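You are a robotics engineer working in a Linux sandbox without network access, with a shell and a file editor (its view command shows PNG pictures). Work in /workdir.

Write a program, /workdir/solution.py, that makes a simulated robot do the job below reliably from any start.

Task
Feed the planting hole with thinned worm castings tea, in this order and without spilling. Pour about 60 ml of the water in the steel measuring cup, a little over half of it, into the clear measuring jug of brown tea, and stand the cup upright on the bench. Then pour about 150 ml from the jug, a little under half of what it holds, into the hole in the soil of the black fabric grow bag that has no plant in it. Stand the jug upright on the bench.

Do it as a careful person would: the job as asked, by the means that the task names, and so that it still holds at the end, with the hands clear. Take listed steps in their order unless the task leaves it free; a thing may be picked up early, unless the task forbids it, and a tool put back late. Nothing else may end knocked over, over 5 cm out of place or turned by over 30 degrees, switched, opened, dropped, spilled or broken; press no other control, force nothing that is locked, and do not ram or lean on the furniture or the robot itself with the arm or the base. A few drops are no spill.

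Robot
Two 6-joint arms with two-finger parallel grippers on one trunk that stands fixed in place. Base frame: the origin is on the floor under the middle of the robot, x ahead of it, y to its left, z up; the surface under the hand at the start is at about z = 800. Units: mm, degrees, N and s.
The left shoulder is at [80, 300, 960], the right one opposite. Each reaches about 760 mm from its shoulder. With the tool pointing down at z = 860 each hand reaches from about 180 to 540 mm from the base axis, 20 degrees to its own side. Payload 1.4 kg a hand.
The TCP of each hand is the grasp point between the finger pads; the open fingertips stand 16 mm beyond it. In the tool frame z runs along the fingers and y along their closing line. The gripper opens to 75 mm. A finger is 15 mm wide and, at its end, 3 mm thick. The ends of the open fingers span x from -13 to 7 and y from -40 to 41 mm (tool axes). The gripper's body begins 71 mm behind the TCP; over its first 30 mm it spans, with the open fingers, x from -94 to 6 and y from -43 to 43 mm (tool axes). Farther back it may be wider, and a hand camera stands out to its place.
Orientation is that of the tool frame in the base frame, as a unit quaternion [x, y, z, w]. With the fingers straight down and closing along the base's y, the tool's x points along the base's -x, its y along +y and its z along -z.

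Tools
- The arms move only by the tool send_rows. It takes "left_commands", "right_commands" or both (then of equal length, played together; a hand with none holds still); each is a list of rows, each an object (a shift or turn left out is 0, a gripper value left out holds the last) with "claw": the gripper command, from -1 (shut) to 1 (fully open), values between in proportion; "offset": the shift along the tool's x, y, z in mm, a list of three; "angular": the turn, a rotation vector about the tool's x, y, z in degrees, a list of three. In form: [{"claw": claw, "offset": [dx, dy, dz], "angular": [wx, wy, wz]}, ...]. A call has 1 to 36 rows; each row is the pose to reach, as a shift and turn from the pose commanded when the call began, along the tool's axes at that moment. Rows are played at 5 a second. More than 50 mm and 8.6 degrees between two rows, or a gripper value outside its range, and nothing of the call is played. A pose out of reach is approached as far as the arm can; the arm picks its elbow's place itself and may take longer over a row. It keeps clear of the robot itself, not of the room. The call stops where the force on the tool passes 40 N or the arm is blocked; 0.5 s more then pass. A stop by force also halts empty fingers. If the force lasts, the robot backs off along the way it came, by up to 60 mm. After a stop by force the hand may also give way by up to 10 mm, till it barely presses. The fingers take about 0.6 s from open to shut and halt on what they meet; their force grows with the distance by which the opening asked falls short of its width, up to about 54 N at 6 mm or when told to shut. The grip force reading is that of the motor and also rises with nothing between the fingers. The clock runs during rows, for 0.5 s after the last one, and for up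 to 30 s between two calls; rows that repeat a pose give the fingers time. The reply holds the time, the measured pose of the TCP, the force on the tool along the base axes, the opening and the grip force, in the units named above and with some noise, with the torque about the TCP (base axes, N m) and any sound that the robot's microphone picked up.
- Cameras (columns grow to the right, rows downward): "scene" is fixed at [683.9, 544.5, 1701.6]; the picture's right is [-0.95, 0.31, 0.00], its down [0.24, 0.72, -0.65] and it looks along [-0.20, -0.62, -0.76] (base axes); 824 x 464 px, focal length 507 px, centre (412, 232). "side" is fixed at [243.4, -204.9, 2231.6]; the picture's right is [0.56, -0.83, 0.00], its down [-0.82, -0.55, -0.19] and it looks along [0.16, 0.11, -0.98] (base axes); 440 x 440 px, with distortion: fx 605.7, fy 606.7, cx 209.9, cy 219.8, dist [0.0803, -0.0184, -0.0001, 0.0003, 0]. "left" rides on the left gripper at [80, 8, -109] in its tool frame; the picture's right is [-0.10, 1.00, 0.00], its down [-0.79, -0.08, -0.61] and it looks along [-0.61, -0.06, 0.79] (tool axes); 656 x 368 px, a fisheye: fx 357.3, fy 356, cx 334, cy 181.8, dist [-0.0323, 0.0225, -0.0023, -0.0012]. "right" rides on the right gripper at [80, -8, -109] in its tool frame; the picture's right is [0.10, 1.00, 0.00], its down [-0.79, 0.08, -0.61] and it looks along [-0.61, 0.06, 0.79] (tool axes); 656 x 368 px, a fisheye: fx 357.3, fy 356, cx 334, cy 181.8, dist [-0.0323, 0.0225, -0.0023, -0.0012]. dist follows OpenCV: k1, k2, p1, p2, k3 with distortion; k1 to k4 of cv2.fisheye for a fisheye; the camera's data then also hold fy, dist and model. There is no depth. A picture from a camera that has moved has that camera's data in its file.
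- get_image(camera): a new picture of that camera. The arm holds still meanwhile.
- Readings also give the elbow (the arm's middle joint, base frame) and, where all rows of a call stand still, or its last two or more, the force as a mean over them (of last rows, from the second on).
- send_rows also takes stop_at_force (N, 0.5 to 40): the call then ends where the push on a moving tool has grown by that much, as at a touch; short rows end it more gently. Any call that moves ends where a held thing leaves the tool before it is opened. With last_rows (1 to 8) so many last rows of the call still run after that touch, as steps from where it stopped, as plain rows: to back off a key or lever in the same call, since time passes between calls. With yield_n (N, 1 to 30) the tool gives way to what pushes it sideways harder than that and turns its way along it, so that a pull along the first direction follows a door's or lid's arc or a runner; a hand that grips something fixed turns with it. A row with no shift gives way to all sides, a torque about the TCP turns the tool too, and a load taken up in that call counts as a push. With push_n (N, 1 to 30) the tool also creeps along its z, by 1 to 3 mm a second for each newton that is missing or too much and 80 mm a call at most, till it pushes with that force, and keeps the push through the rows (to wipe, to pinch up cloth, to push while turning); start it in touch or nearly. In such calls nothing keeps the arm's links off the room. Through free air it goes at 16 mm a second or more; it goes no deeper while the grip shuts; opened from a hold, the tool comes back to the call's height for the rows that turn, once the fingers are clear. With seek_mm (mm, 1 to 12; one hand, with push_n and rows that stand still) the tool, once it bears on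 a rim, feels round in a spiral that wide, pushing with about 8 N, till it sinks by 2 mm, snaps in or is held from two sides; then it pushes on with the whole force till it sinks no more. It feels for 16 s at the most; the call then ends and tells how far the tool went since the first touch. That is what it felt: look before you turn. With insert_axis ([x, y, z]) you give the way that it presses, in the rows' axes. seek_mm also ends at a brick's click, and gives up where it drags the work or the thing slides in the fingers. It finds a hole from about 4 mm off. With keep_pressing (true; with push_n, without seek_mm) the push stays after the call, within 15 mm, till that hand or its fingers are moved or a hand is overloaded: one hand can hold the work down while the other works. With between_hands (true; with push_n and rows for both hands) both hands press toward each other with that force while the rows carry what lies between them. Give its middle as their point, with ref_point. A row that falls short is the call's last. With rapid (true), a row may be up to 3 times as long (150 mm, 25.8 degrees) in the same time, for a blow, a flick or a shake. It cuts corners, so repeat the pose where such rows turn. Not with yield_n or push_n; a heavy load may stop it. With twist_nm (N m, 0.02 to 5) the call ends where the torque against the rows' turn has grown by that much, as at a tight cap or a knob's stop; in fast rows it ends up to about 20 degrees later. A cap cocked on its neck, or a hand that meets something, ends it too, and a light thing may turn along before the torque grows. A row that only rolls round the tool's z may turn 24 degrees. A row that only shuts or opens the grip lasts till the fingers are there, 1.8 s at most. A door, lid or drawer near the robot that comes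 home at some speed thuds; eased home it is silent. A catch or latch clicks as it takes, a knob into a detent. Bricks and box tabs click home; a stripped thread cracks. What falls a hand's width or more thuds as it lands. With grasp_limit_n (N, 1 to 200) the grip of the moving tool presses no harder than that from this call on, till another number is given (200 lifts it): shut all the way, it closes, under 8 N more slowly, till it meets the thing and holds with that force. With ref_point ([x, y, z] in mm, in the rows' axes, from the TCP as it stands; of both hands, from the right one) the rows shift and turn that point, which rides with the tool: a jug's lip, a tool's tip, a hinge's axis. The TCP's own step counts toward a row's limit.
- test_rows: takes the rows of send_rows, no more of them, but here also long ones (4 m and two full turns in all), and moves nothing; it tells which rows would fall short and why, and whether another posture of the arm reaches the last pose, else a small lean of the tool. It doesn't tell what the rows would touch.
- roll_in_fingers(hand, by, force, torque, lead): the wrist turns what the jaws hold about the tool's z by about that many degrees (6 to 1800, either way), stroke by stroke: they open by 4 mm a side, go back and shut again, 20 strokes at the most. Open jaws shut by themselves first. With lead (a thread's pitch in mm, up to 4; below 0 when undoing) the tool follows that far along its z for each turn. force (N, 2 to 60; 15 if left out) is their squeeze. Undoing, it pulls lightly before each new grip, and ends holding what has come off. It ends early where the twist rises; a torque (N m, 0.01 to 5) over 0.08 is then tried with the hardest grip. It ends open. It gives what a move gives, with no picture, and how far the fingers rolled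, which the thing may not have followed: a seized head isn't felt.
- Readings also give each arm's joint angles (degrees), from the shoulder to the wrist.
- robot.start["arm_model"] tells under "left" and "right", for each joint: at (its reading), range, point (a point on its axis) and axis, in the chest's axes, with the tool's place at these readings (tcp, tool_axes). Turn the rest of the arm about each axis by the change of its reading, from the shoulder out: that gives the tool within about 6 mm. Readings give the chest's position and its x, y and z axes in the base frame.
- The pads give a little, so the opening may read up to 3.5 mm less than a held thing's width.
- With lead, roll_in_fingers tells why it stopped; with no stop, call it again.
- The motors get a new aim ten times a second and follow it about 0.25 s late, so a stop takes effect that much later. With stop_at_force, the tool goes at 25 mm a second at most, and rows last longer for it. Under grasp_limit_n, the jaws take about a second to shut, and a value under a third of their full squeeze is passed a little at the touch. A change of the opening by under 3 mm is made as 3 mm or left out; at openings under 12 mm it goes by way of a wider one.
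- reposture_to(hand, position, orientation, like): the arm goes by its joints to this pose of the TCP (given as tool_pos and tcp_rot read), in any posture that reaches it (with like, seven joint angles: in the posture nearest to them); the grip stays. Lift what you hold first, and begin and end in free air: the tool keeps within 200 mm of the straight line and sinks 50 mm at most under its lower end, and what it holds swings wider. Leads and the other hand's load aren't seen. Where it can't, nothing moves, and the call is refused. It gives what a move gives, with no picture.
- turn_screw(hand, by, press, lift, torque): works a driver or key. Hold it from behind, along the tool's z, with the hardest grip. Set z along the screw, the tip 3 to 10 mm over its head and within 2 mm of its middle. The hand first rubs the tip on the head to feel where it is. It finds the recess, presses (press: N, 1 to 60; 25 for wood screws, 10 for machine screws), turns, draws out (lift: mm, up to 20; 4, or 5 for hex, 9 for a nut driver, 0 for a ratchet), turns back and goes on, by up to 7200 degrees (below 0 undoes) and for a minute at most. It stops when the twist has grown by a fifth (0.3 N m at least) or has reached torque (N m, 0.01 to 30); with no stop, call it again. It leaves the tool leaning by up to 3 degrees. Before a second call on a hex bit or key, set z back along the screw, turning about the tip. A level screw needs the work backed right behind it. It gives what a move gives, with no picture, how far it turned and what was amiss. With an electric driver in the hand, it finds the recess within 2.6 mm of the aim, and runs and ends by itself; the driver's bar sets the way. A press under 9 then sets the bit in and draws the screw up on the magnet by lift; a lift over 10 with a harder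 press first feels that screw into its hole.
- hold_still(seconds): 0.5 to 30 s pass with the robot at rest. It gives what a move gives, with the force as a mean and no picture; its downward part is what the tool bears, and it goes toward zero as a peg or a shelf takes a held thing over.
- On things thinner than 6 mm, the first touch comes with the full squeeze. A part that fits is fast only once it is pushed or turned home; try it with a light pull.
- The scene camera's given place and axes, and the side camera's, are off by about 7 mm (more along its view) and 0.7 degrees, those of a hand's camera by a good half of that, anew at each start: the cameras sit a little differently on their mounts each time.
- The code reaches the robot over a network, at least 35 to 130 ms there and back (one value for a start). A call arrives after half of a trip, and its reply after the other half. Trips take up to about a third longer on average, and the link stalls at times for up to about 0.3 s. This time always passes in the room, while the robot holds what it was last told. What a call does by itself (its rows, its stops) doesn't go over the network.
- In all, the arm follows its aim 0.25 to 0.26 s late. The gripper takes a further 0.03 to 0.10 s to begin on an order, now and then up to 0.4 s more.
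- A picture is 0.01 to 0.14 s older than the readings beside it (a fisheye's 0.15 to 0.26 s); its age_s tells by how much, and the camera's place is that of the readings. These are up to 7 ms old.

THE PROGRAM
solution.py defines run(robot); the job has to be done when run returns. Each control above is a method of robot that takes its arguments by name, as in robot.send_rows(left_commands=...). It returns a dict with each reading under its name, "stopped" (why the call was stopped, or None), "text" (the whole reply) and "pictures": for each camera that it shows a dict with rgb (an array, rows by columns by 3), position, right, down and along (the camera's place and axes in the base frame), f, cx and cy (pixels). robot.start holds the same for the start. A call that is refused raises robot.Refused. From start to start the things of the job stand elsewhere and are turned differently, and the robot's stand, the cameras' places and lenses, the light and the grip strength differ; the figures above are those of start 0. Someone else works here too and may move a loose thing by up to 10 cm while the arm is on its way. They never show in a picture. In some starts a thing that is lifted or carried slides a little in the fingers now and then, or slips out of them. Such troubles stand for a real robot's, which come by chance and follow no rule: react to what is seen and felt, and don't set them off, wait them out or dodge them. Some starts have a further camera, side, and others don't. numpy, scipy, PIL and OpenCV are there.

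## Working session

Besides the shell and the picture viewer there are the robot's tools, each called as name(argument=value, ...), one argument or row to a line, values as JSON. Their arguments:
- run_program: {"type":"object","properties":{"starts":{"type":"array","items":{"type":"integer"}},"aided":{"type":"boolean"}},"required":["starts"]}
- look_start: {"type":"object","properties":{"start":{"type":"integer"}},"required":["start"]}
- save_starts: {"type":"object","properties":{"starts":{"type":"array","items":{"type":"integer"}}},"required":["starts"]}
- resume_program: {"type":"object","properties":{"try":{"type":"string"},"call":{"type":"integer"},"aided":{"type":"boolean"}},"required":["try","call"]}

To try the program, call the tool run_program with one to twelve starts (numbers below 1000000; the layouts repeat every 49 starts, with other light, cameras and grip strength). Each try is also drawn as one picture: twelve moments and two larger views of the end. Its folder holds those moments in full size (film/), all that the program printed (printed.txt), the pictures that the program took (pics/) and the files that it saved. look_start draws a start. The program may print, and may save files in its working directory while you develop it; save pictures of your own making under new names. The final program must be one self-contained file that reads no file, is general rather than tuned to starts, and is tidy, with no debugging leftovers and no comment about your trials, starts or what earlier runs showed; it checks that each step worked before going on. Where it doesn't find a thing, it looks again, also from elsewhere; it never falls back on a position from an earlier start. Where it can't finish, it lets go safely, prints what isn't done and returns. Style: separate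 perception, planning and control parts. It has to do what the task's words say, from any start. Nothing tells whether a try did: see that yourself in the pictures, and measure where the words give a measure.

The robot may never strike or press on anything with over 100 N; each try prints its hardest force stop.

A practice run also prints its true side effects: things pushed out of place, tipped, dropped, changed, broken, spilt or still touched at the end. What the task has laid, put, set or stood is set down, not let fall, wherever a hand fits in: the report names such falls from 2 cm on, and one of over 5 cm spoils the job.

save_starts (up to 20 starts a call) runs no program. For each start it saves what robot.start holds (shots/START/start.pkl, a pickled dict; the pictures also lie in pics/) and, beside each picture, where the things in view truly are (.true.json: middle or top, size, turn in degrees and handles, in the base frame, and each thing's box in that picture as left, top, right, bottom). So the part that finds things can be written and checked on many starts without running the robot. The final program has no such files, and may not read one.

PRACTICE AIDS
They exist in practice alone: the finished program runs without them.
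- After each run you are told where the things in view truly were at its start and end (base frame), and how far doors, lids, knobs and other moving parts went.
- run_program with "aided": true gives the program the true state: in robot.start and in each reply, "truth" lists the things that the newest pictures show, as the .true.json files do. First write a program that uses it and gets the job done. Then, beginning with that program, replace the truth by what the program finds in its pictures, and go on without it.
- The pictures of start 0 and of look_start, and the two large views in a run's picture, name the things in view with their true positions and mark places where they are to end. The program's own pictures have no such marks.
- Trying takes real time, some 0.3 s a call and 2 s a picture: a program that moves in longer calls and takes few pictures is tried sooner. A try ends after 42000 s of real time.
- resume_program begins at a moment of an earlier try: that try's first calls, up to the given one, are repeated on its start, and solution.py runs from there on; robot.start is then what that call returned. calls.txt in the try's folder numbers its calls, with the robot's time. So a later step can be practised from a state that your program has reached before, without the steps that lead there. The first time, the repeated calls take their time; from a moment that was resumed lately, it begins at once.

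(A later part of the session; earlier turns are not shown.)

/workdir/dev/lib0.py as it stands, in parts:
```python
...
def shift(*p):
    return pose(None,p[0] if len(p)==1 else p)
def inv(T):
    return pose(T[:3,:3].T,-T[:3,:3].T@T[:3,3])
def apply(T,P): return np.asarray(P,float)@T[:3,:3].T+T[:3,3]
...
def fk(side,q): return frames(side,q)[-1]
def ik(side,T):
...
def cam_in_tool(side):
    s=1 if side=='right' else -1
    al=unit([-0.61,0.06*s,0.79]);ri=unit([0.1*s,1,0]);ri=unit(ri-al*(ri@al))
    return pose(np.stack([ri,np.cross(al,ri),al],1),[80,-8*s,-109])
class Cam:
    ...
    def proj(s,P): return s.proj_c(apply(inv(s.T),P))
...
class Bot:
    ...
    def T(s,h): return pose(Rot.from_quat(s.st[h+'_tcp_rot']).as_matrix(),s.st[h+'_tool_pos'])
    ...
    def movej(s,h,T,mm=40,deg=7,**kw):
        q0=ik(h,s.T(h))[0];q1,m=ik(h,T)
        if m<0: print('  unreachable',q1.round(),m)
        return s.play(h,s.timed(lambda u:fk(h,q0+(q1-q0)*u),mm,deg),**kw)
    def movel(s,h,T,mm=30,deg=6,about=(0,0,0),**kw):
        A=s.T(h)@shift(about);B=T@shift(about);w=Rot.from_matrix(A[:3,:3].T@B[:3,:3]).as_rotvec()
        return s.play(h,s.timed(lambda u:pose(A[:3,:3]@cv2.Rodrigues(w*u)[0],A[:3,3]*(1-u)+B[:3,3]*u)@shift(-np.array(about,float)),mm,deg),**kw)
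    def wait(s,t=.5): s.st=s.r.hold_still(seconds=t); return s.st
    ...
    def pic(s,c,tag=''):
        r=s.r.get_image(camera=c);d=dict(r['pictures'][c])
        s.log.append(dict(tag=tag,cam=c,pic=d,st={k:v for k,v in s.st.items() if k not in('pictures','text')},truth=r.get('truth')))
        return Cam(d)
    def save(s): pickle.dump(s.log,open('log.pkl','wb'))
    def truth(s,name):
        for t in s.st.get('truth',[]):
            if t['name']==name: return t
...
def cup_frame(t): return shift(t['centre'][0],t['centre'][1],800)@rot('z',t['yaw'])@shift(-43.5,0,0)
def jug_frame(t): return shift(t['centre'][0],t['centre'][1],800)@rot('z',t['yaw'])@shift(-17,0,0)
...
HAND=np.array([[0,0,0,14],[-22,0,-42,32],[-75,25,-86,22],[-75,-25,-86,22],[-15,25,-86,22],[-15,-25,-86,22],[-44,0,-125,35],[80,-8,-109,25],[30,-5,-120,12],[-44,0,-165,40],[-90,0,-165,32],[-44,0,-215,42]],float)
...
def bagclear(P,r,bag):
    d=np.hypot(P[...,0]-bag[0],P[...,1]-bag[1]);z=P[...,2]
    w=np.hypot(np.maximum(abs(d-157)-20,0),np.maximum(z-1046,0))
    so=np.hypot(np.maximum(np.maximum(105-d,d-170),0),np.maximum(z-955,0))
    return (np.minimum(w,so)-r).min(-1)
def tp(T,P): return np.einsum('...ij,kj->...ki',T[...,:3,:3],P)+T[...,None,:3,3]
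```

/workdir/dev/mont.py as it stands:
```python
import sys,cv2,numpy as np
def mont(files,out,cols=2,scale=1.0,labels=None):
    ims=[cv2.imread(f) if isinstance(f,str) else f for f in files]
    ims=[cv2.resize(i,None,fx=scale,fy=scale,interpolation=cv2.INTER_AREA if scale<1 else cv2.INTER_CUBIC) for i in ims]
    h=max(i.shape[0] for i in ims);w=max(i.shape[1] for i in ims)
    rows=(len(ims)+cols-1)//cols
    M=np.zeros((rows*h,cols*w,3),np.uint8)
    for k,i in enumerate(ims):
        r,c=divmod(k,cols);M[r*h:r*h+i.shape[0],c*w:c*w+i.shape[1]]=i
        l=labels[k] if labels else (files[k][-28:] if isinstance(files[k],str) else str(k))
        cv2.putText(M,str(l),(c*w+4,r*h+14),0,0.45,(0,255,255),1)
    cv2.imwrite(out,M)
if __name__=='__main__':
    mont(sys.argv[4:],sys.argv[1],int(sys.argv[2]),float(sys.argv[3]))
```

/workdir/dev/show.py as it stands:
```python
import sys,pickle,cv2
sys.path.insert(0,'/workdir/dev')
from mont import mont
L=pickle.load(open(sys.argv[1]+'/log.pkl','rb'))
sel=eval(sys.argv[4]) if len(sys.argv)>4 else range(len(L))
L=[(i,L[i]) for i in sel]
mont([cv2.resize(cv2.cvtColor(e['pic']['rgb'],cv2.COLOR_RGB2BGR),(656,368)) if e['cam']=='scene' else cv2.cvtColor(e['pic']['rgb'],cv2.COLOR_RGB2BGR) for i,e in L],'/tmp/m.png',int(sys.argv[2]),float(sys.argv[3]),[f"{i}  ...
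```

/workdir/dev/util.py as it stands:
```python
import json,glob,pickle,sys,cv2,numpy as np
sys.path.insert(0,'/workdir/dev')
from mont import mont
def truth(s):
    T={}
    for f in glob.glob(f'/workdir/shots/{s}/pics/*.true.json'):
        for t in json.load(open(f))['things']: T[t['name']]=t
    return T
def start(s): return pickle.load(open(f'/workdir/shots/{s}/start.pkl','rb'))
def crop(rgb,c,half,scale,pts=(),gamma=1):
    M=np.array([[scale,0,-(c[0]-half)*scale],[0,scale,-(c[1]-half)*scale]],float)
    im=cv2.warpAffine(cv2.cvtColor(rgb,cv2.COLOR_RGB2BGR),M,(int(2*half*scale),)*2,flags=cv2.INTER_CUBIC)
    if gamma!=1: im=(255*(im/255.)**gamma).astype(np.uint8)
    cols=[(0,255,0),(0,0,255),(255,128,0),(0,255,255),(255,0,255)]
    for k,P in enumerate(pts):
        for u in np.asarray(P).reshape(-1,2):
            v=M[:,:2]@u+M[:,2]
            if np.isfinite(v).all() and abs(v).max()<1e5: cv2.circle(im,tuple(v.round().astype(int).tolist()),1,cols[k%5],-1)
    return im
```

run_program(
  starts=[20],
  aided=true,
)

```text
start 20: the program ran to its end; ended at 65 s after 33 calls; force stops 0; side effects: spilled 4 ml or g; something was spilt; picture: runs/006_start20/film.png
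truly, at the start (base frame, mm): measuring cup middle [382.0, -230.0, 826.0], turned -104.0 degrees; measuring jug middle [590.0, -189.0, 872.0], turned -80.0 degrees; potting bench top [810.0, -40.0, 800.0], turned -90.0 degrees; open grow bag middle [550.0, 221.0, 877.0], turned -90.0 degrees; grow bag rim middle [550.0, 220.0, 993.0]; potting scoop middle [685.0, -520.0, 821.0], turned -28.0 degrees; plant label middle [620.0, -665.0, 801.0], turned -75.0 degrees; mycorrhizae pouch middle [809.0, -122.0, 854.0], turned -121.0 degrees
truly, at the end (base frame, mm): measuring cup middle [382.0, -230.0, 826.0], turned -104.0 degrees; measuring jug middle [613.0, -175.0, 872.0], turned -77.0 degrees; potting bench top [810.0, -40.0, 800.0], turned -90.0 degrees; open grow bag middle [550.0, 221.0, 877.0], turned -90.0 degrees; mycorrhizae pouch middle [809.0, -122.0, 854.0], turned -121.0 degrees; grow bag rim middle [550.0, 220.0, 993.0]; pouch top middle [869.0, -157.0, 927.0]; potting scoop middle [685.0, -520.0, 821.0], turned -28.0 degrees; measuring spoon middle [860.0, 6.0, 804.0], turned -25.0 degrees
above t 6.5 tcp [552.5, -219.7, 998.4] F [1.1, -0.2, 1.6] M [-0.03, 0.04, 0.07] op 53.1 0.1 {'centre': [590.0, -189.0, 872.0], 'yaw': -80.0, 'tilt': 0, 'foot_top_z': [800.0, 945.0]} []
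at t 10.5 tcp [555.6, -217.9, 933.1] F [-1.4, 0.2, 0.6] M [-0.03, 0.07, 0.01] op 53.1 0.0 {'centre': [590.0, -189.0, 872.0], 'yaw': -80.0, 'tilt': 0, 'foot_top_z': [800.0, 945.0]} []
shut t 12.8 tcp [555.8, -217.9, 933.0] F [-3.0, -1.5, 1.8] M [0.05, 0.31, -0.03] op 5.2 54.0 {'centre': [590.0, -186.0, 873.0], 'yaw': -77.0, 'tilt': 1, 'foot_top_z': [800.0, 947.0]} []
lift t 17.0 tcp [539.3, -223.4, 970.9] F [-5.2, -2.1, -6.1] M [-0.19, 0.03, -0.03] op 5.2 53.8 {'centre': [565.0, -194.0, 904.0], 'yaw': -76.0, 'tilt': 6, 'foot_top_z': [824.0, 985.0]} []
tilt20 t 22.7 tcp [550.5, -193.0, 1014.2] F [-1.9, -0.6, -4.0] M [-0.01, 0.2, 0.01] op 5.2 53.9 {'centre': [586.0, -182.0, 947.0], 'yaw': -75.0, 'tilt': 19, 'foot_top_z': [848.0, 1046.0]} []
tilt40 t 28.3 tcp [556.2, -165.7, 1017.7] F [-1.3, -0.7, -2.8] M [0.13, 0.24, 0.05] op 5.2 54.3 {'centre': [599.0, -178.0, 955.0], 'yaw': -77.0, 'tilt': 40, 'foot_top_z': [844.0, 1067.0]} []
tilt52 t 33.4 tcp [545.3, -159.2, 1019.4] F [-1.4, -0.6, -2.6] M [0.15, 0.26, -0.03] op 5.2 54.5 {'centre': [588.0, -192.0, 967.0], 'yaw': -80.0, 'tilt': 56, 'foot_top_z': [854.0, 1080.0]} []
held t 49.1 tcp [545.3, -159.2, 1019.4] F [-1.1, -0.6, -2.2] M [0.15, 0.27, -0.05] op 5.2 53.9 {'centre': [588.0, -192.0, 967.0], 'yaw': -80.0, 'tilt': 56, 'foot_top_z': [854.0, 1080.0]} []
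back t 56.8 tcp [542.9, -217.0, 980.6] F [5.8, 3.9, -3.4] M [-0.24, 0.1, -0.02] op 5.2 53.9 {'centre': [571.0, -184.0, 916.0], 'yaw': -75.0, 'tilt': 4, 'foot_top_z': [839.0, 993.0]} []
down t 61.9 tcp [553.5, -217.7, 944.6] F [0.4, 0.5, -2.3] M [-0.21, 0.22, 0.04] op 5.2 54.0 {'centre': [585.0, -183.0, 883.0], 'yaw': -76.0, 'tilt': 0, 'foot_top_z': [810.0, 955.0]} []
end t 65.1 tcp [557.1, -219.2, 993.4] F [1.6, 1.4, -0.6] M [0.0, -0.03, -0.06] op 51.9 0.0 {'centre': [613.0, -175.0, 872.0], 'yaw': -77.0, 'tilt': 0, 'foot_top_z': [800.0, 945.0]} []
```

```bash
cd /workdir; python3 dev/show.py runs/006_start20 3 0.9
```

```text
(no output)
```

View /tmp/m.png

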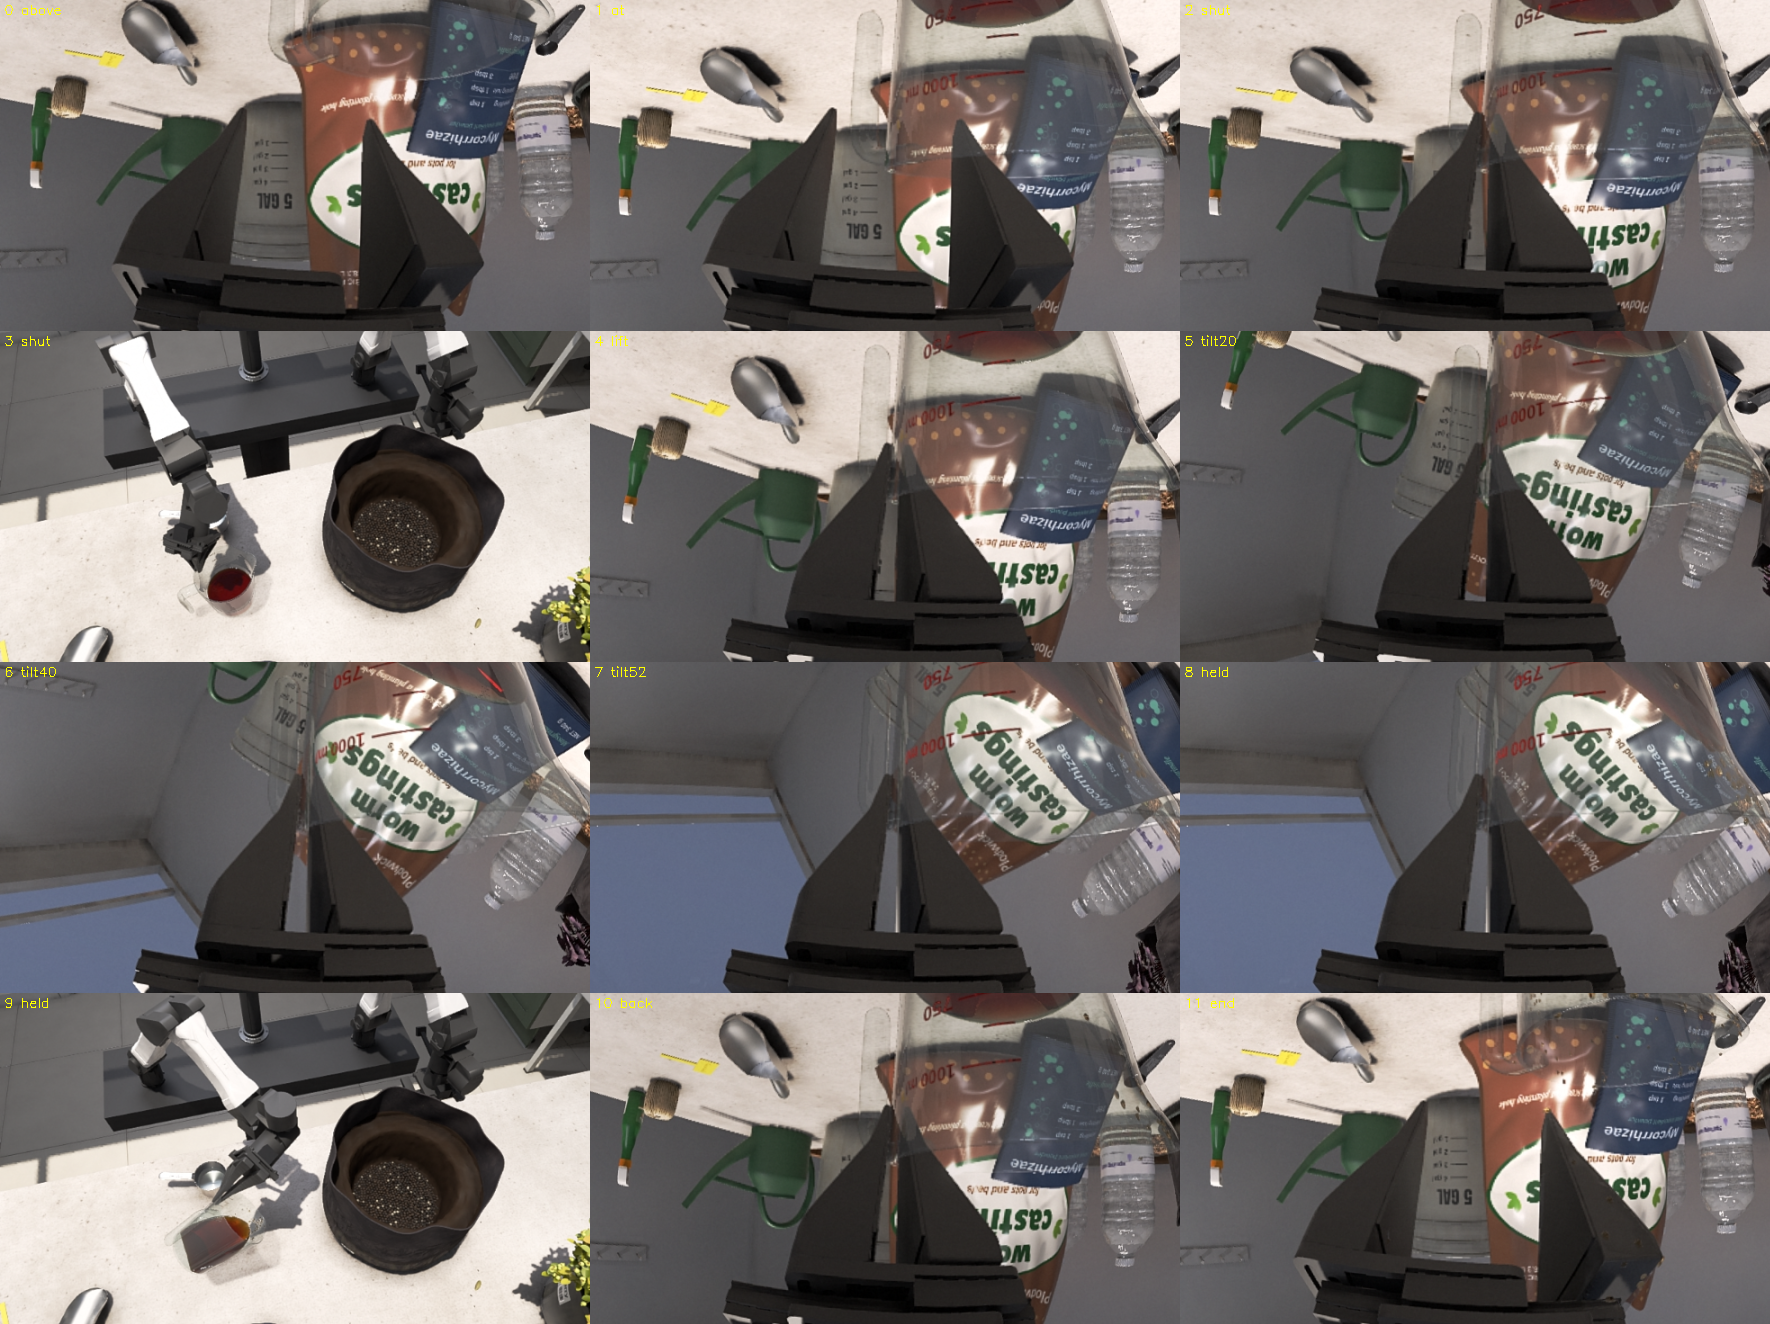

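```bash
cd /workdir; cat > /tmp/t.py <<'E'
exec(open('dev/lib0.py').read());exec(open('dev/util.py').read())
L=pickle.load(open('runs/006_start20/log.pkl','rb'))
R=lambda i:L[i]['pic']['rgb']
ims=[crop(R(3),(318,345),60,3.5),crop(R(9),(315,345),60,3.5),crop(R(7),(580,100),90,2.33),crop(R(8),(580,100),90,2.33),crop(R(10),(580,100),90,2.33),crop(R(11),(450,100),120,1.75)]
f=sorted(glob.glob('runs/006_start20/film/*'));print(f)
for k in (10,11): ims.append(crop(cv2.imread(f[k])[...,::-1],(318,345),90,2.33))
mont(ims,'/tmp/m.png',4)
E
python3 /tmp/t.py
```

```text
['runs/006_start20/film/00_0s.png', 'runs/006_start20/film/01_5s.png', 'runs/006_start20/film/02_10s.png', 'runs/006_start20/film/03_13s.png', 'runs/006_start20/film/04_20s.png', 'runs/006_start20/film/05_26s.png', 'runs/006_start20/film/06_31s.png', 'runs/006_start20/film/07_49s.png', 'runs/006_start20/film/08_49s.png', 'runs/006_start20/film/09_56s.png', 'runs/006_start20/film/10_61s.png', 'runs/006_start20/film/11_65s.png']
```

View /tmp/m.png

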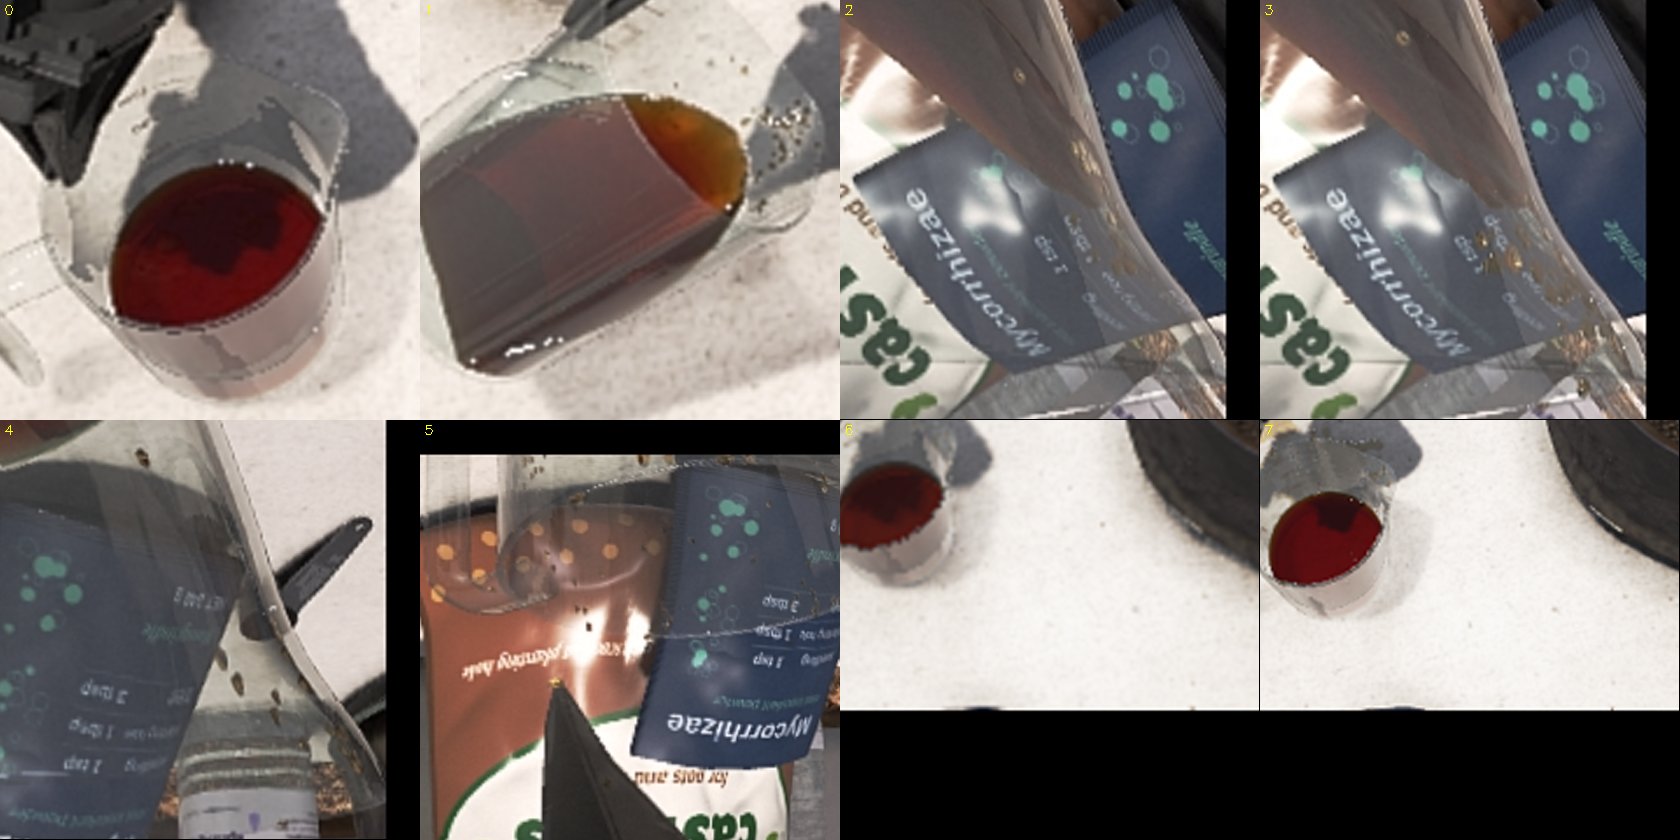

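```bash
cd /workdir; cat runs/006_start20/calls.txt | tail -8; echo "def run(robot):
    pass" > solution.py
```

```text
26 55.7 s send_rows
27 56.8 s hold_still
28 56.9 s get_image
29 60.8 s send_rows
30 61.9 s hold_still
31 63.9 s send_rows
32 65.1 s send_rows
33 65.2 s get_image
```

resume_program(
  try="runs/006_start20",
  call=29,
)

```text
start 20: the program ran to its end; ended at 61 s after 0 calls; force stops 0; side effects: measuring jug is still touched; picture: runs/007_start20/film.png
truly, at the start (base frame, mm): measuring cup middle [382.0, -230.0, 826.0], turned -104.0 degrees; measuring jug middle [590.0, -189.0, 872.0], turned -80.0 degrees; potting bench top [810.0, -40.0, 800.0], turned -90.0 degrees; open grow bag middle [550.0, 221.0, 877.0], turned -90.0 degrees; grow bag rim middle [550.0, 220.0, 993.0]; potting scoop middle [685.0, -520.0, 821.0], turned -28.0 degrees; plant label middle [620.0, -665.0, 801.0], turned -75.0 degrees; mycorrhizae pouch middle [809.0, -122.0, 854.0], turned -121.0 degrees
truly, at the end (base frame, mm): measuring cup middle [382.0, -230.0, 826.0], turned -104.0 degrees; measuring jug middle [586.0, -183.0, 883.0], turned -76.0 degrees; potting bench top [810.0, -40.0, 800.0], turned -90.0 degrees; open grow bag middle [550.0, 221.0, 877.0], turned -90.0 degrees; mycorrhizae pouch middle [809.0, -122.0, 854.0], turned -121.0 degrees; grow bag rim middle [550.0, 220.0, 993.0]; pouch top middle [869.0, -157.0, 927.0]; potting scoop middle [685.0, -520.0, 821.0], turned -28.0 degrees; measuring spoon middle [860.0, 6.0, 804.0], turned -25.0 degrees
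```

```bash
cd /workdir
cat > dev/e3.py <<'E'
def run(robot):
    b=Bot(robot);rng=np.random.default_rng(0);log=[]
    cmd={h:b.T(h) for h in ('left','right')}
    def go(Q,n):
        rows={}
        for h in Q:
            q0=ik(h,cmd[h])[0];t=np.arange(1,n+1)/n;t=t*t*(3-2*t)
            Ts=[fk(h,q0+(Q[h]-q0)*u) for u in t];Ts+= [Ts[-1]]*2
            rows[h+'_commands']=[{'offset':(inv(cmd[h])@T)[:3,3].tolist(),'angular':Rot.from_matrix((inv(cmd[h])@T)[:3,:3]).as_rotvec(degrees=True).tolist()} for T in Ts]
            cmd[h]=Ts[-1]
        b.st=robot.send_rows(**rows);a={h:ik(h,b.T(h))[0] for h in Q}
        if b.st['stopped'] or any('reach' in k for k in b.st): print(b.st['text'])
        b.wait(.5)
        log.append({h:dict(cmd=Q[h],first=a[h],q=ik(h,b.T(h))[0],j=b.q(h),F=b.st[h+'_mean force'],M=b.st[h+'_moment']) for h in Q})
    q={h:ik(h,cmd[h])[0] for h in cmd}
    go({h:q[h]+[0,-15,-15,20,0,0] for h in q},12)
    c={'right':np.array([0,15,70,55,0,0.]),'left':np.array([45,10,70,55,0,0.])}
    go(c,20)
    for k in range(12):
        Q={h:c[h]+rng.uniform(-1,1,6)*[12,12,12,20,30,50] for h in c};go(Q,30)
        for j in range(5):
            Q={h:Q[h]+rng.normal(0,1,6)*[.6,.6,.6,1,1,1] for h in c};go(Q,4)
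    pickle.dump(log,open('fr.pkl','wb'))
E
cat dev/lib0.py dev/e3.py > solution.py
```

```text
(no output)
```

run_program(
  starts=[0,2],
)

```text
start 0: the program ran to its end; ended at 287 s after 148 calls; force stops 0; side effects: none; picture: runs/008_start0/film.png
truly, at the start (base frame, mm): measuring cup middle [426.0, -239.0, 826.0], turned 121.0 degrees; measuring jug middle [655.0, -226.0, 872.0], turned -83.0 degrees; potting bench top [860.0, -90.0, 800.0], turned -90.0 degrees; open grow bag middle [600.0, 171.0, 877.0], turned -90.0 degrees; grow bag rim middle [600.0, 170.0, 993.0]; potting scoop middle [735.0, -570.0, 821.0], turned -28.0 degrees
truly, at the end (base frame, mm): measuring cup middle [426.0, -239.0, 826.0], turned 121.0 degrees; measuring jug middle [655.0, -226.0, 872.0], turned -83.0 degrees; potting bench top [860.0, -90.0, 800.0], turned -90.0 degrees; open grow bag middle [600.0, 171.0, 877.0], turned -90.0 degrees; potting scoop middle [735.0, -570.0, 821.0], turned -28.0 degrees; mycorrhizae pouch middle [859.0, -172.0, 854.0], turned -121.0 degrees; pouch top middle [919.0, -207.0, 927.0]; grow bag rim middle [600.0, 170.0, 993.0]

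start 2: the program ran to its end; ended at 277 s after 148 calls; force stops 0; side effects: none; picture: runs/008_start2/film.png
truly, at the start (base frame, mm): measuring cup middle [413.0, -133.0, 826.0], turned -25.0 degrees; measuring jug middle [586.0, -215.0, 872.0], turned 96.0 degrees; potting bench top [860.0, -90.0, 800.0], turned -90.0 degrees; open grow bag middle [600.0, 171.0, 877.0], turned -90.0 degrees; grow bag rim middle [600.0, 170.0, 993.0]; potting scoop middle [735.0, -570.0, 821.0], turned -28.0 degrees
truly, at the end (base frame, mm): measuring cup middle [413.0, -133.0, 826.0], turned -25.0 degrees; measuring jug middle [586.0, -215.0, 872.0], turned 96.0 degrees; potting bench top [860.0, -90.0, 800.0], turned -90.0 degrees; open grow bag middle [600.0, 171.0, 877.0], turned -90.0 degrees; potting scoop middle [735.0, -570.0, 821.0], turned -28.0 degrees; mycorrhizae pouch middle [859.0, -172.0, 854.0], turned -121.0 degrees; pouch top middle [919.0, -207.0, 927.0]; grow bag rim middle [600.0, 170.0, 993.0]
```

```bash
cd /workdir; cat > /tmp/t.py <<'E'
exec(open('dev/lib0.py').read())
np.set_printoptions(precision=2,suppress=True,linewidth=200)
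for s in (0,2):
  L=pickle.load(open(f'runs/008_start{s}/fr.pkl','rb'))
  for h in ('left','right'):
    c=np.array([e[h]['cmd'] for e in L]);q=np.array([e[h]['q'] for e in L]);f=np.array([e[h]['first'] for e in L])
    d=np.diff(c,axis=0,prepend=c[:1]);e=q-c
    big=np.arange(2,len(L),6)
    print(s,h)
    up=np.array([e[big,j][d[big,j]>3].mean() for j in range(6)]);dn=np.array([e[big,j][d[big,j]<-3].mean() for j in range(6)])
    print(' bias',(up+dn)/2,'play',(dn-up)/2,'sd',np.array([e[big,j][d[big,j]>3].std() for j in range(6)]),'settle',np.abs(f-q)[big].mean(0))
    if s==0 and h=='right':
        for i in range(2,27): print('  ',d[i],e[i],q[i]-q[i-1])
E
python3 /tmp/t.py
```

```text
0 left
 bias [ 0.16  0.05  0.1  -0.01  0.25  0.04] play [0.12 0.5  0.21 0.31 0.41 0.39] sd [0.08 0.06 0.17 0.16 0.2  0.12] settle [0. 0. 0. 0. 0. 0.]
0 right
 bias [-0.02 -0.01  0.11 -0.16 -0.05  0.07] play [0.2  0.53 0.18 0.37 0.24 0.33] sd [0.1  0.14 0.23 0.06 0.19 0.09] settle [0.03 0.01 0.02 0.04 0.06 0.01]
   [  3.29  -5.53 -11.02 -19.34  18.8   41.28] [-0.29  0.42  0.36  0.2  -0.56 -0.33] [  3.09  -4.65 -11.2  -19.54  18.25  40.9 ]
   [-1.4  -0.13 -0.75 -0.73 -0.54 -0.32] [-0.03  0.57  0.18  0.47 -0.24 -0.02] [-1.13  0.02 -0.92 -0.46 -0.23 -0.  ]
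   [ 0.54  0.06 -0.45 -0.92 -0.46  0.22] [-0.27  0.28  0.18 -0.19 -0.17 -0.13] [ 0.3  -0.24 -0.44 -1.58 -0.39  0.11]
   [-0.39 -0.08  0.47  1.49 -1.26  1.51] [-0.    0.39 -0.32  0.22  0.27 -0.25] [-0.12  0.03 -0.04  1.9  -0.81  1.39]
   [ 1.08  0.79  0.21 -1.21 -0.    0.66] [-0.23 -0.4   0.11  0.23  0.05 -0.13] [ 0.85  0.    0.65 -1.2  -0.23  0.78]
   [-0.26 -0.7   1.04 -0.5   0.33 -0.26] [-0.07  0.26 -0.57  0.64 -0.21  0.09] [-0.1  -0.03  0.36 -0.09  0.07 -0.04]
   [-4.29 16.5  10.48 18.21 -9.65  6.42] [ 0.1  -0.75  0.27 -0.52 -0.04 -0.11] [-4.12 15.49 11.32 17.05 -9.48  6.22]
   [-0.23 -0.65 -0.77  0.63  0.58  1.29] [ 0.23  0.    0.35 -0.14 -0.07 -0.19] [-0.09  0.1  -0.69  1.01  0.56  1.22]
   [ 0.15  0.62  0.1  -0.59 -1.34 -1.4 ] [ 0.11 -0.56  0.18  0.18  0.49  0.38] [ 0.03  0.06 -0.08 -0.26 -0.78 -0.83]
   [-0.43  0.37 -1.35  0.39 -0.58  0.11] [ 0.17 -0.69  0.81 -0.35  0.15  0.09] [-0.37  0.23 -0.72 -0.15 -0.93 -0.18]
   [ 0.51  0.7   0.47  0.84  0.08 -1.43] [-0.03 -0.49  0.16 -0.26  0.12  0.46] [ 0.3   0.9  -0.17  0.93  0.05 -1.06]
   [-0.63  0.16  0.22  1.32 -0.01  1.04] [ 0.15 -0.69  0.31 -0.63  0.07 -0.18] [-0.44 -0.04  0.36  0.96 -0.07  0.4 ]
   [ 11.89 -23.07   9.08  -2.99  13.86 -98.13] [-0.26  0.65 -0.06 -0.07 -0.32  0.55] [ 11.48 -21.74   8.71  -2.43  13.46 -97.4 ]
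   [-0.01 -0.89  0.18 -0.11 -1.19 -2.4 ] [-0.22  0.55  0.12 -0.22 -0.04  0.16] [ 0.03 -0.99  0.37 -0.25 -0.9  -2.79]
   [ 0.05 -0.89  0.99  0.92  1.07  0.05] [-0.17  0.22  0.18 -0.76 -0.67 -0.06] [ 0.1  -1.22  1.04  0.37  0.44 -0.17]
   [-1.16 -0.14 -0.12 -1.04  0.61 -0.2 ] [ 0.14  0.28  0.48  0.25 -0.43 -0.11] [-0.85 -0.08  0.18 -0.03  0.85 -0.25]
   [-1.17 -0.78  0.65 -0.05 -0.28  1.64] [ 0.15  0.55 -0.17  0.3  -0.03 -0.29] [-1.16 -0.52  0.    0.    0.12  1.46]
   [-0.96  0.44  0.48 -0.48  0.16 -1.29] [ 0.03  0.    0.04  0.12 -0.23  0.2 ] [-1.08 -0.11  0.69 -0.66 -0.04 -0.8 ]
   [ -0.21  23.21 -18.87 -12.91 -45.94  88.09] [ 0.14 -0.55  0.37  0.24  0.21 -0.31] [ -0.1   22.66 -18.54 -12.79 -45.5   87.57]
   [ 0.6  -0.09 -0.28 -1.   -0.7  -1.47] [-0.13 -0.35  0.38 -0.09  0.32  0.37] [ 0.33  0.11 -0.27 -1.34 -0.58 -0.79]
   [-1.86 -0.69  0.78 -0.35  0.85 -0.49] [ 0.19  0.34  0.   -0.15 -0.08  0.27] [-1.54  0.    0.4  -0.41  0.45 -0.59]
   [ 0.12 -0.02  0.64 -0.92  0.8   0.85] [ 0.06  0.35 -0.55  0.77 -0.29 -0.32] [-0.01 -0.02  0.09  0.    0.6   0.27]
   [-0.64 -0.21 -0.    0.77 -0.61 -0.19] [ 0.21  0.65 -0.22  0.09  0.1  -0.13] [-0.49  0.09  0.32  0.09 -0.23 -0.  ]
   [-0.59 -0.01  0.02 -0.74 -1.29  1.42] [ 0.27  0.46  0.24 -0.14  0.31 -0.24] [-0.52 -0.2   0.48 -0.98 -1.08  1.32]
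   [-14.25  -9.52   6.08  16.26  31.9  -74.74] [ 0.27  0.57  0.01 -0.59 -0.19  0.5 ] [-14.25  -9.42   5.85  15.81  31.4  -74.  ]
2 left
 bias [ 0.16 -0.05  0.15 -0.01  0.24  0.02] play [0.15 0.48 0.22 0.33 0.28 0.42] sd [0.08 0.15 0.35 0.34 0.18 0.11] settle [0. 0. 0. 0. 0. 0.]
2 right
 bias [-0.03 -0.13  0.38 -0.25  0.07 -0.  ] play [0.24 0.52 0.24 0.21 0.39 0.4 ] sd [0.06 0.08 0.27 0.09 0.15 0.15] settle [0. 0. 0. 0. 0. 0.]
```

```bash
cd /workdir
cat > dev/e4.py <<'E'
def run(robot):
    b=Bot(robot);rng=np.random.default_rng(1)
    C=cup_frame(b.truth('measuring cup'));J=jug_frame(b.truth('measuring jug'));bag=b.truth('open grow bag')['centre']
    c=C[:3,3]+[0,0,30];j=J[:3,3]+[0,0,60]
    for h in ('right','left'):
        b.movel(h,shift(0,0,100)@b.T(h))
        b.movej(h,fk(h,[ik(h,b.T(h))[0][0],-15,85,50,0,0]))
        n=0
        while n<(16 if h=='right' else 10):
            q=rng.uniform([-70 if h=='left' else -20,-30,20,20,-60,-100],[-20 if h=='left' else 50,50,130,84,60,100]);T=fk(h,q)
            P=apply(T,HAND[:,:3])
            if (P[:,2]-HAND[:,3]).min()<985 or bagclear(P,HAND[:,3],bag)<50 or P[:,0].min()<150: continue
            cam=Cam(robot.start['pictures'][h],T@cam_in_tool(h));u=cam.proj(np.array([c,j]));d=np.linalg.norm(cam.T[:3,3]-j)
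            if not(260<d<430) or cam.T[2,3]-800<230: continue
            if (u[:,0]<80).any() or (u[:,0]>580).any() or (u[:,1]<60).any() or (u[:,1]>150).any(): continue
            q0=ik(h,b.T(h))[0]
            path=np.array([fk(h,q0+(q-q0)*t) for t in np.linspace(0,1,10)]);P=tp(path,HAND[:,:3])
            if (P[...,2]-HAND[:,3]).min()<970 or bagclear(P,HAND[:,3],bag).min()<35: continue
            b.movej(h,T);b.wait(.6);b.pic(h,str(q.round()));n+=1
        b.movej(h,fk(h,[-30 if h=='right' else 0,-15,85,50,0,0]))
    b.pic('scene');b.pic('side');b.save()
E
cat dev/lib0.py dev/e4.py > solution.py
```

```text
(no output)
```

run_program(
  starts=[23,18,39],
  aided=true,
)

```text
start 23: the program ran to its end; ended at 167 s after 90 calls; force stops 0; side effects: none; picture: runs/009_start23/film.png
truly, at the start (base frame, mm): measuring cup middle [384.0, -177.0, 826.0], turned -154.0 degrees; measuring jug middle [567.0, -199.0, 872.0], turned 78.0 degrees; potting bench top [810.0, -40.0, 800.0], turned -90.0 degrees; open grow bag middle [550.0, 221.0, 877.0], turned -90.0 degrees; grow bag rim middle [550.0, 220.0, 993.0]; potting scoop middle [685.0, -520.0, 821.0], turned -28.0 degrees; plant label middle [620.0, -665.0, 801.0], turned -75.0 degrees; mycorrhizae pouch middle [809.0, -122.0, 854.0], turned -121.0 degrees
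truly, at the end (base frame, mm): measuring cup middle [384.0, -177.0, 826.0], turned -154.0 degrees; measuring jug middle [567.0, -199.0, 872.0], turned 78.0 degrees; potting bench top [810.0, -40.0, 800.0], turned -90.0 degrees; open grow bag middle [550.0, 221.0, 877.0], turned -90.0 degrees; grow bag rim middle [550.0, 220.0, 993.0]

start 18: the program ran to its end; ended at 182 s after 90 calls; force stops 0; side effects: none; picture: runs/009_start18/film.png
truly, at the start (base frame, mm): measuring cup middle [436.0, -174.0, 826.0], turned -100.0 degrees; measuring jug middle [589.0, -102.0, 872.0], turned -1.0 degrees; potting bench top [810.0, -40.0, 800.0], turned -90.0 degrees; open grow bag middle [550.0, 221.0, 877.0], turned -90.0 degrees; grow bag rim middle [550.0, 220.0, 993.0]; potting scoop middle [685.0, -520.0, 821.0], turned -28.0 degrees; plant label middle [620.0, -665.0, 801.0], turned -75.0 degrees
truly, at the end (base frame, mm): measuring cup middle [436.0, -174.0, 826.0], turned -100.0 degrees; measuring jug middle [589.0, -102.0, 872.0], turned -1.0 degrees; potting bench top [810.0, -40.0, 800.0], turned -90.0 degrees; open grow bag middle [550.0, 220.0, 877.0], turned -90.0 degrees; grow bag rim middle [550.0, 220.0, 993.0]

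start 39: the program ran to its end; ended at 169 s after 90 calls; force stops 0; side effects: none; picture: runs/009_start39/film.png
truly, at the start (base frame, mm): measuring cup middle [426.0, -261.0, 826.0], turned -104.0 degrees; measuring jug middle [563.0, -167.0, 872.0], turned -86.0 degrees; potting bench top [810.0, -90.0, 800.0], turned -90.0 degrees; open grow bag middle [550.0, 171.0, 877.0], turned -90.0 degrees; grow bag rim middle [550.0, 170.0, 993.0]; potting scoop middle [685.0, -570.0, 821.0], turned -28.0 degrees; dry leaf middle [776.0, 289.0, 802.0], turned -48.0 degrees; mycorrhizae pouch middle [809.0, -172.0, 854.0], turned -121.0 degrees
truly, at the end (base frame, mm): measuring cup middle [426.0, -261.0, 826.0], turned -104.0 degrees; measuring jug middle [563.0, -167.0, 872.0], turned -86.0 degrees; potting bench top [810.0, -90.0, 800.0], turned -90.0 degrees; open grow bag middle [550.0, 170.0, 877.0], turned -90.0 degrees; grow bag rim middle [550.0, 170.0, 993.0]
```

```bash
cd /workdir; python3 - <<'E'
import pickle,cv2,sys
sys.path.insert(0,'dev');from mont import mont
ims=[];l=[]
for s,idx in ((23,(0,3,6,17,20)),(18,(1,4,9,18,22)),(39,(2,5,11,19,24))):
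    L=pickle.load(open(f'runs/009_start{s}/log.pkl','rb'))
    for i in idx: ims.append(L[i]['pic']['rgb'][:260,:,::-1].copy());l.append(f"{s} {i} {L[i]['cam']} {L[i]['tag']}")
mont(ims,'/tmp/m.png',3,.9,l)
E
```

```text
(no output)
```

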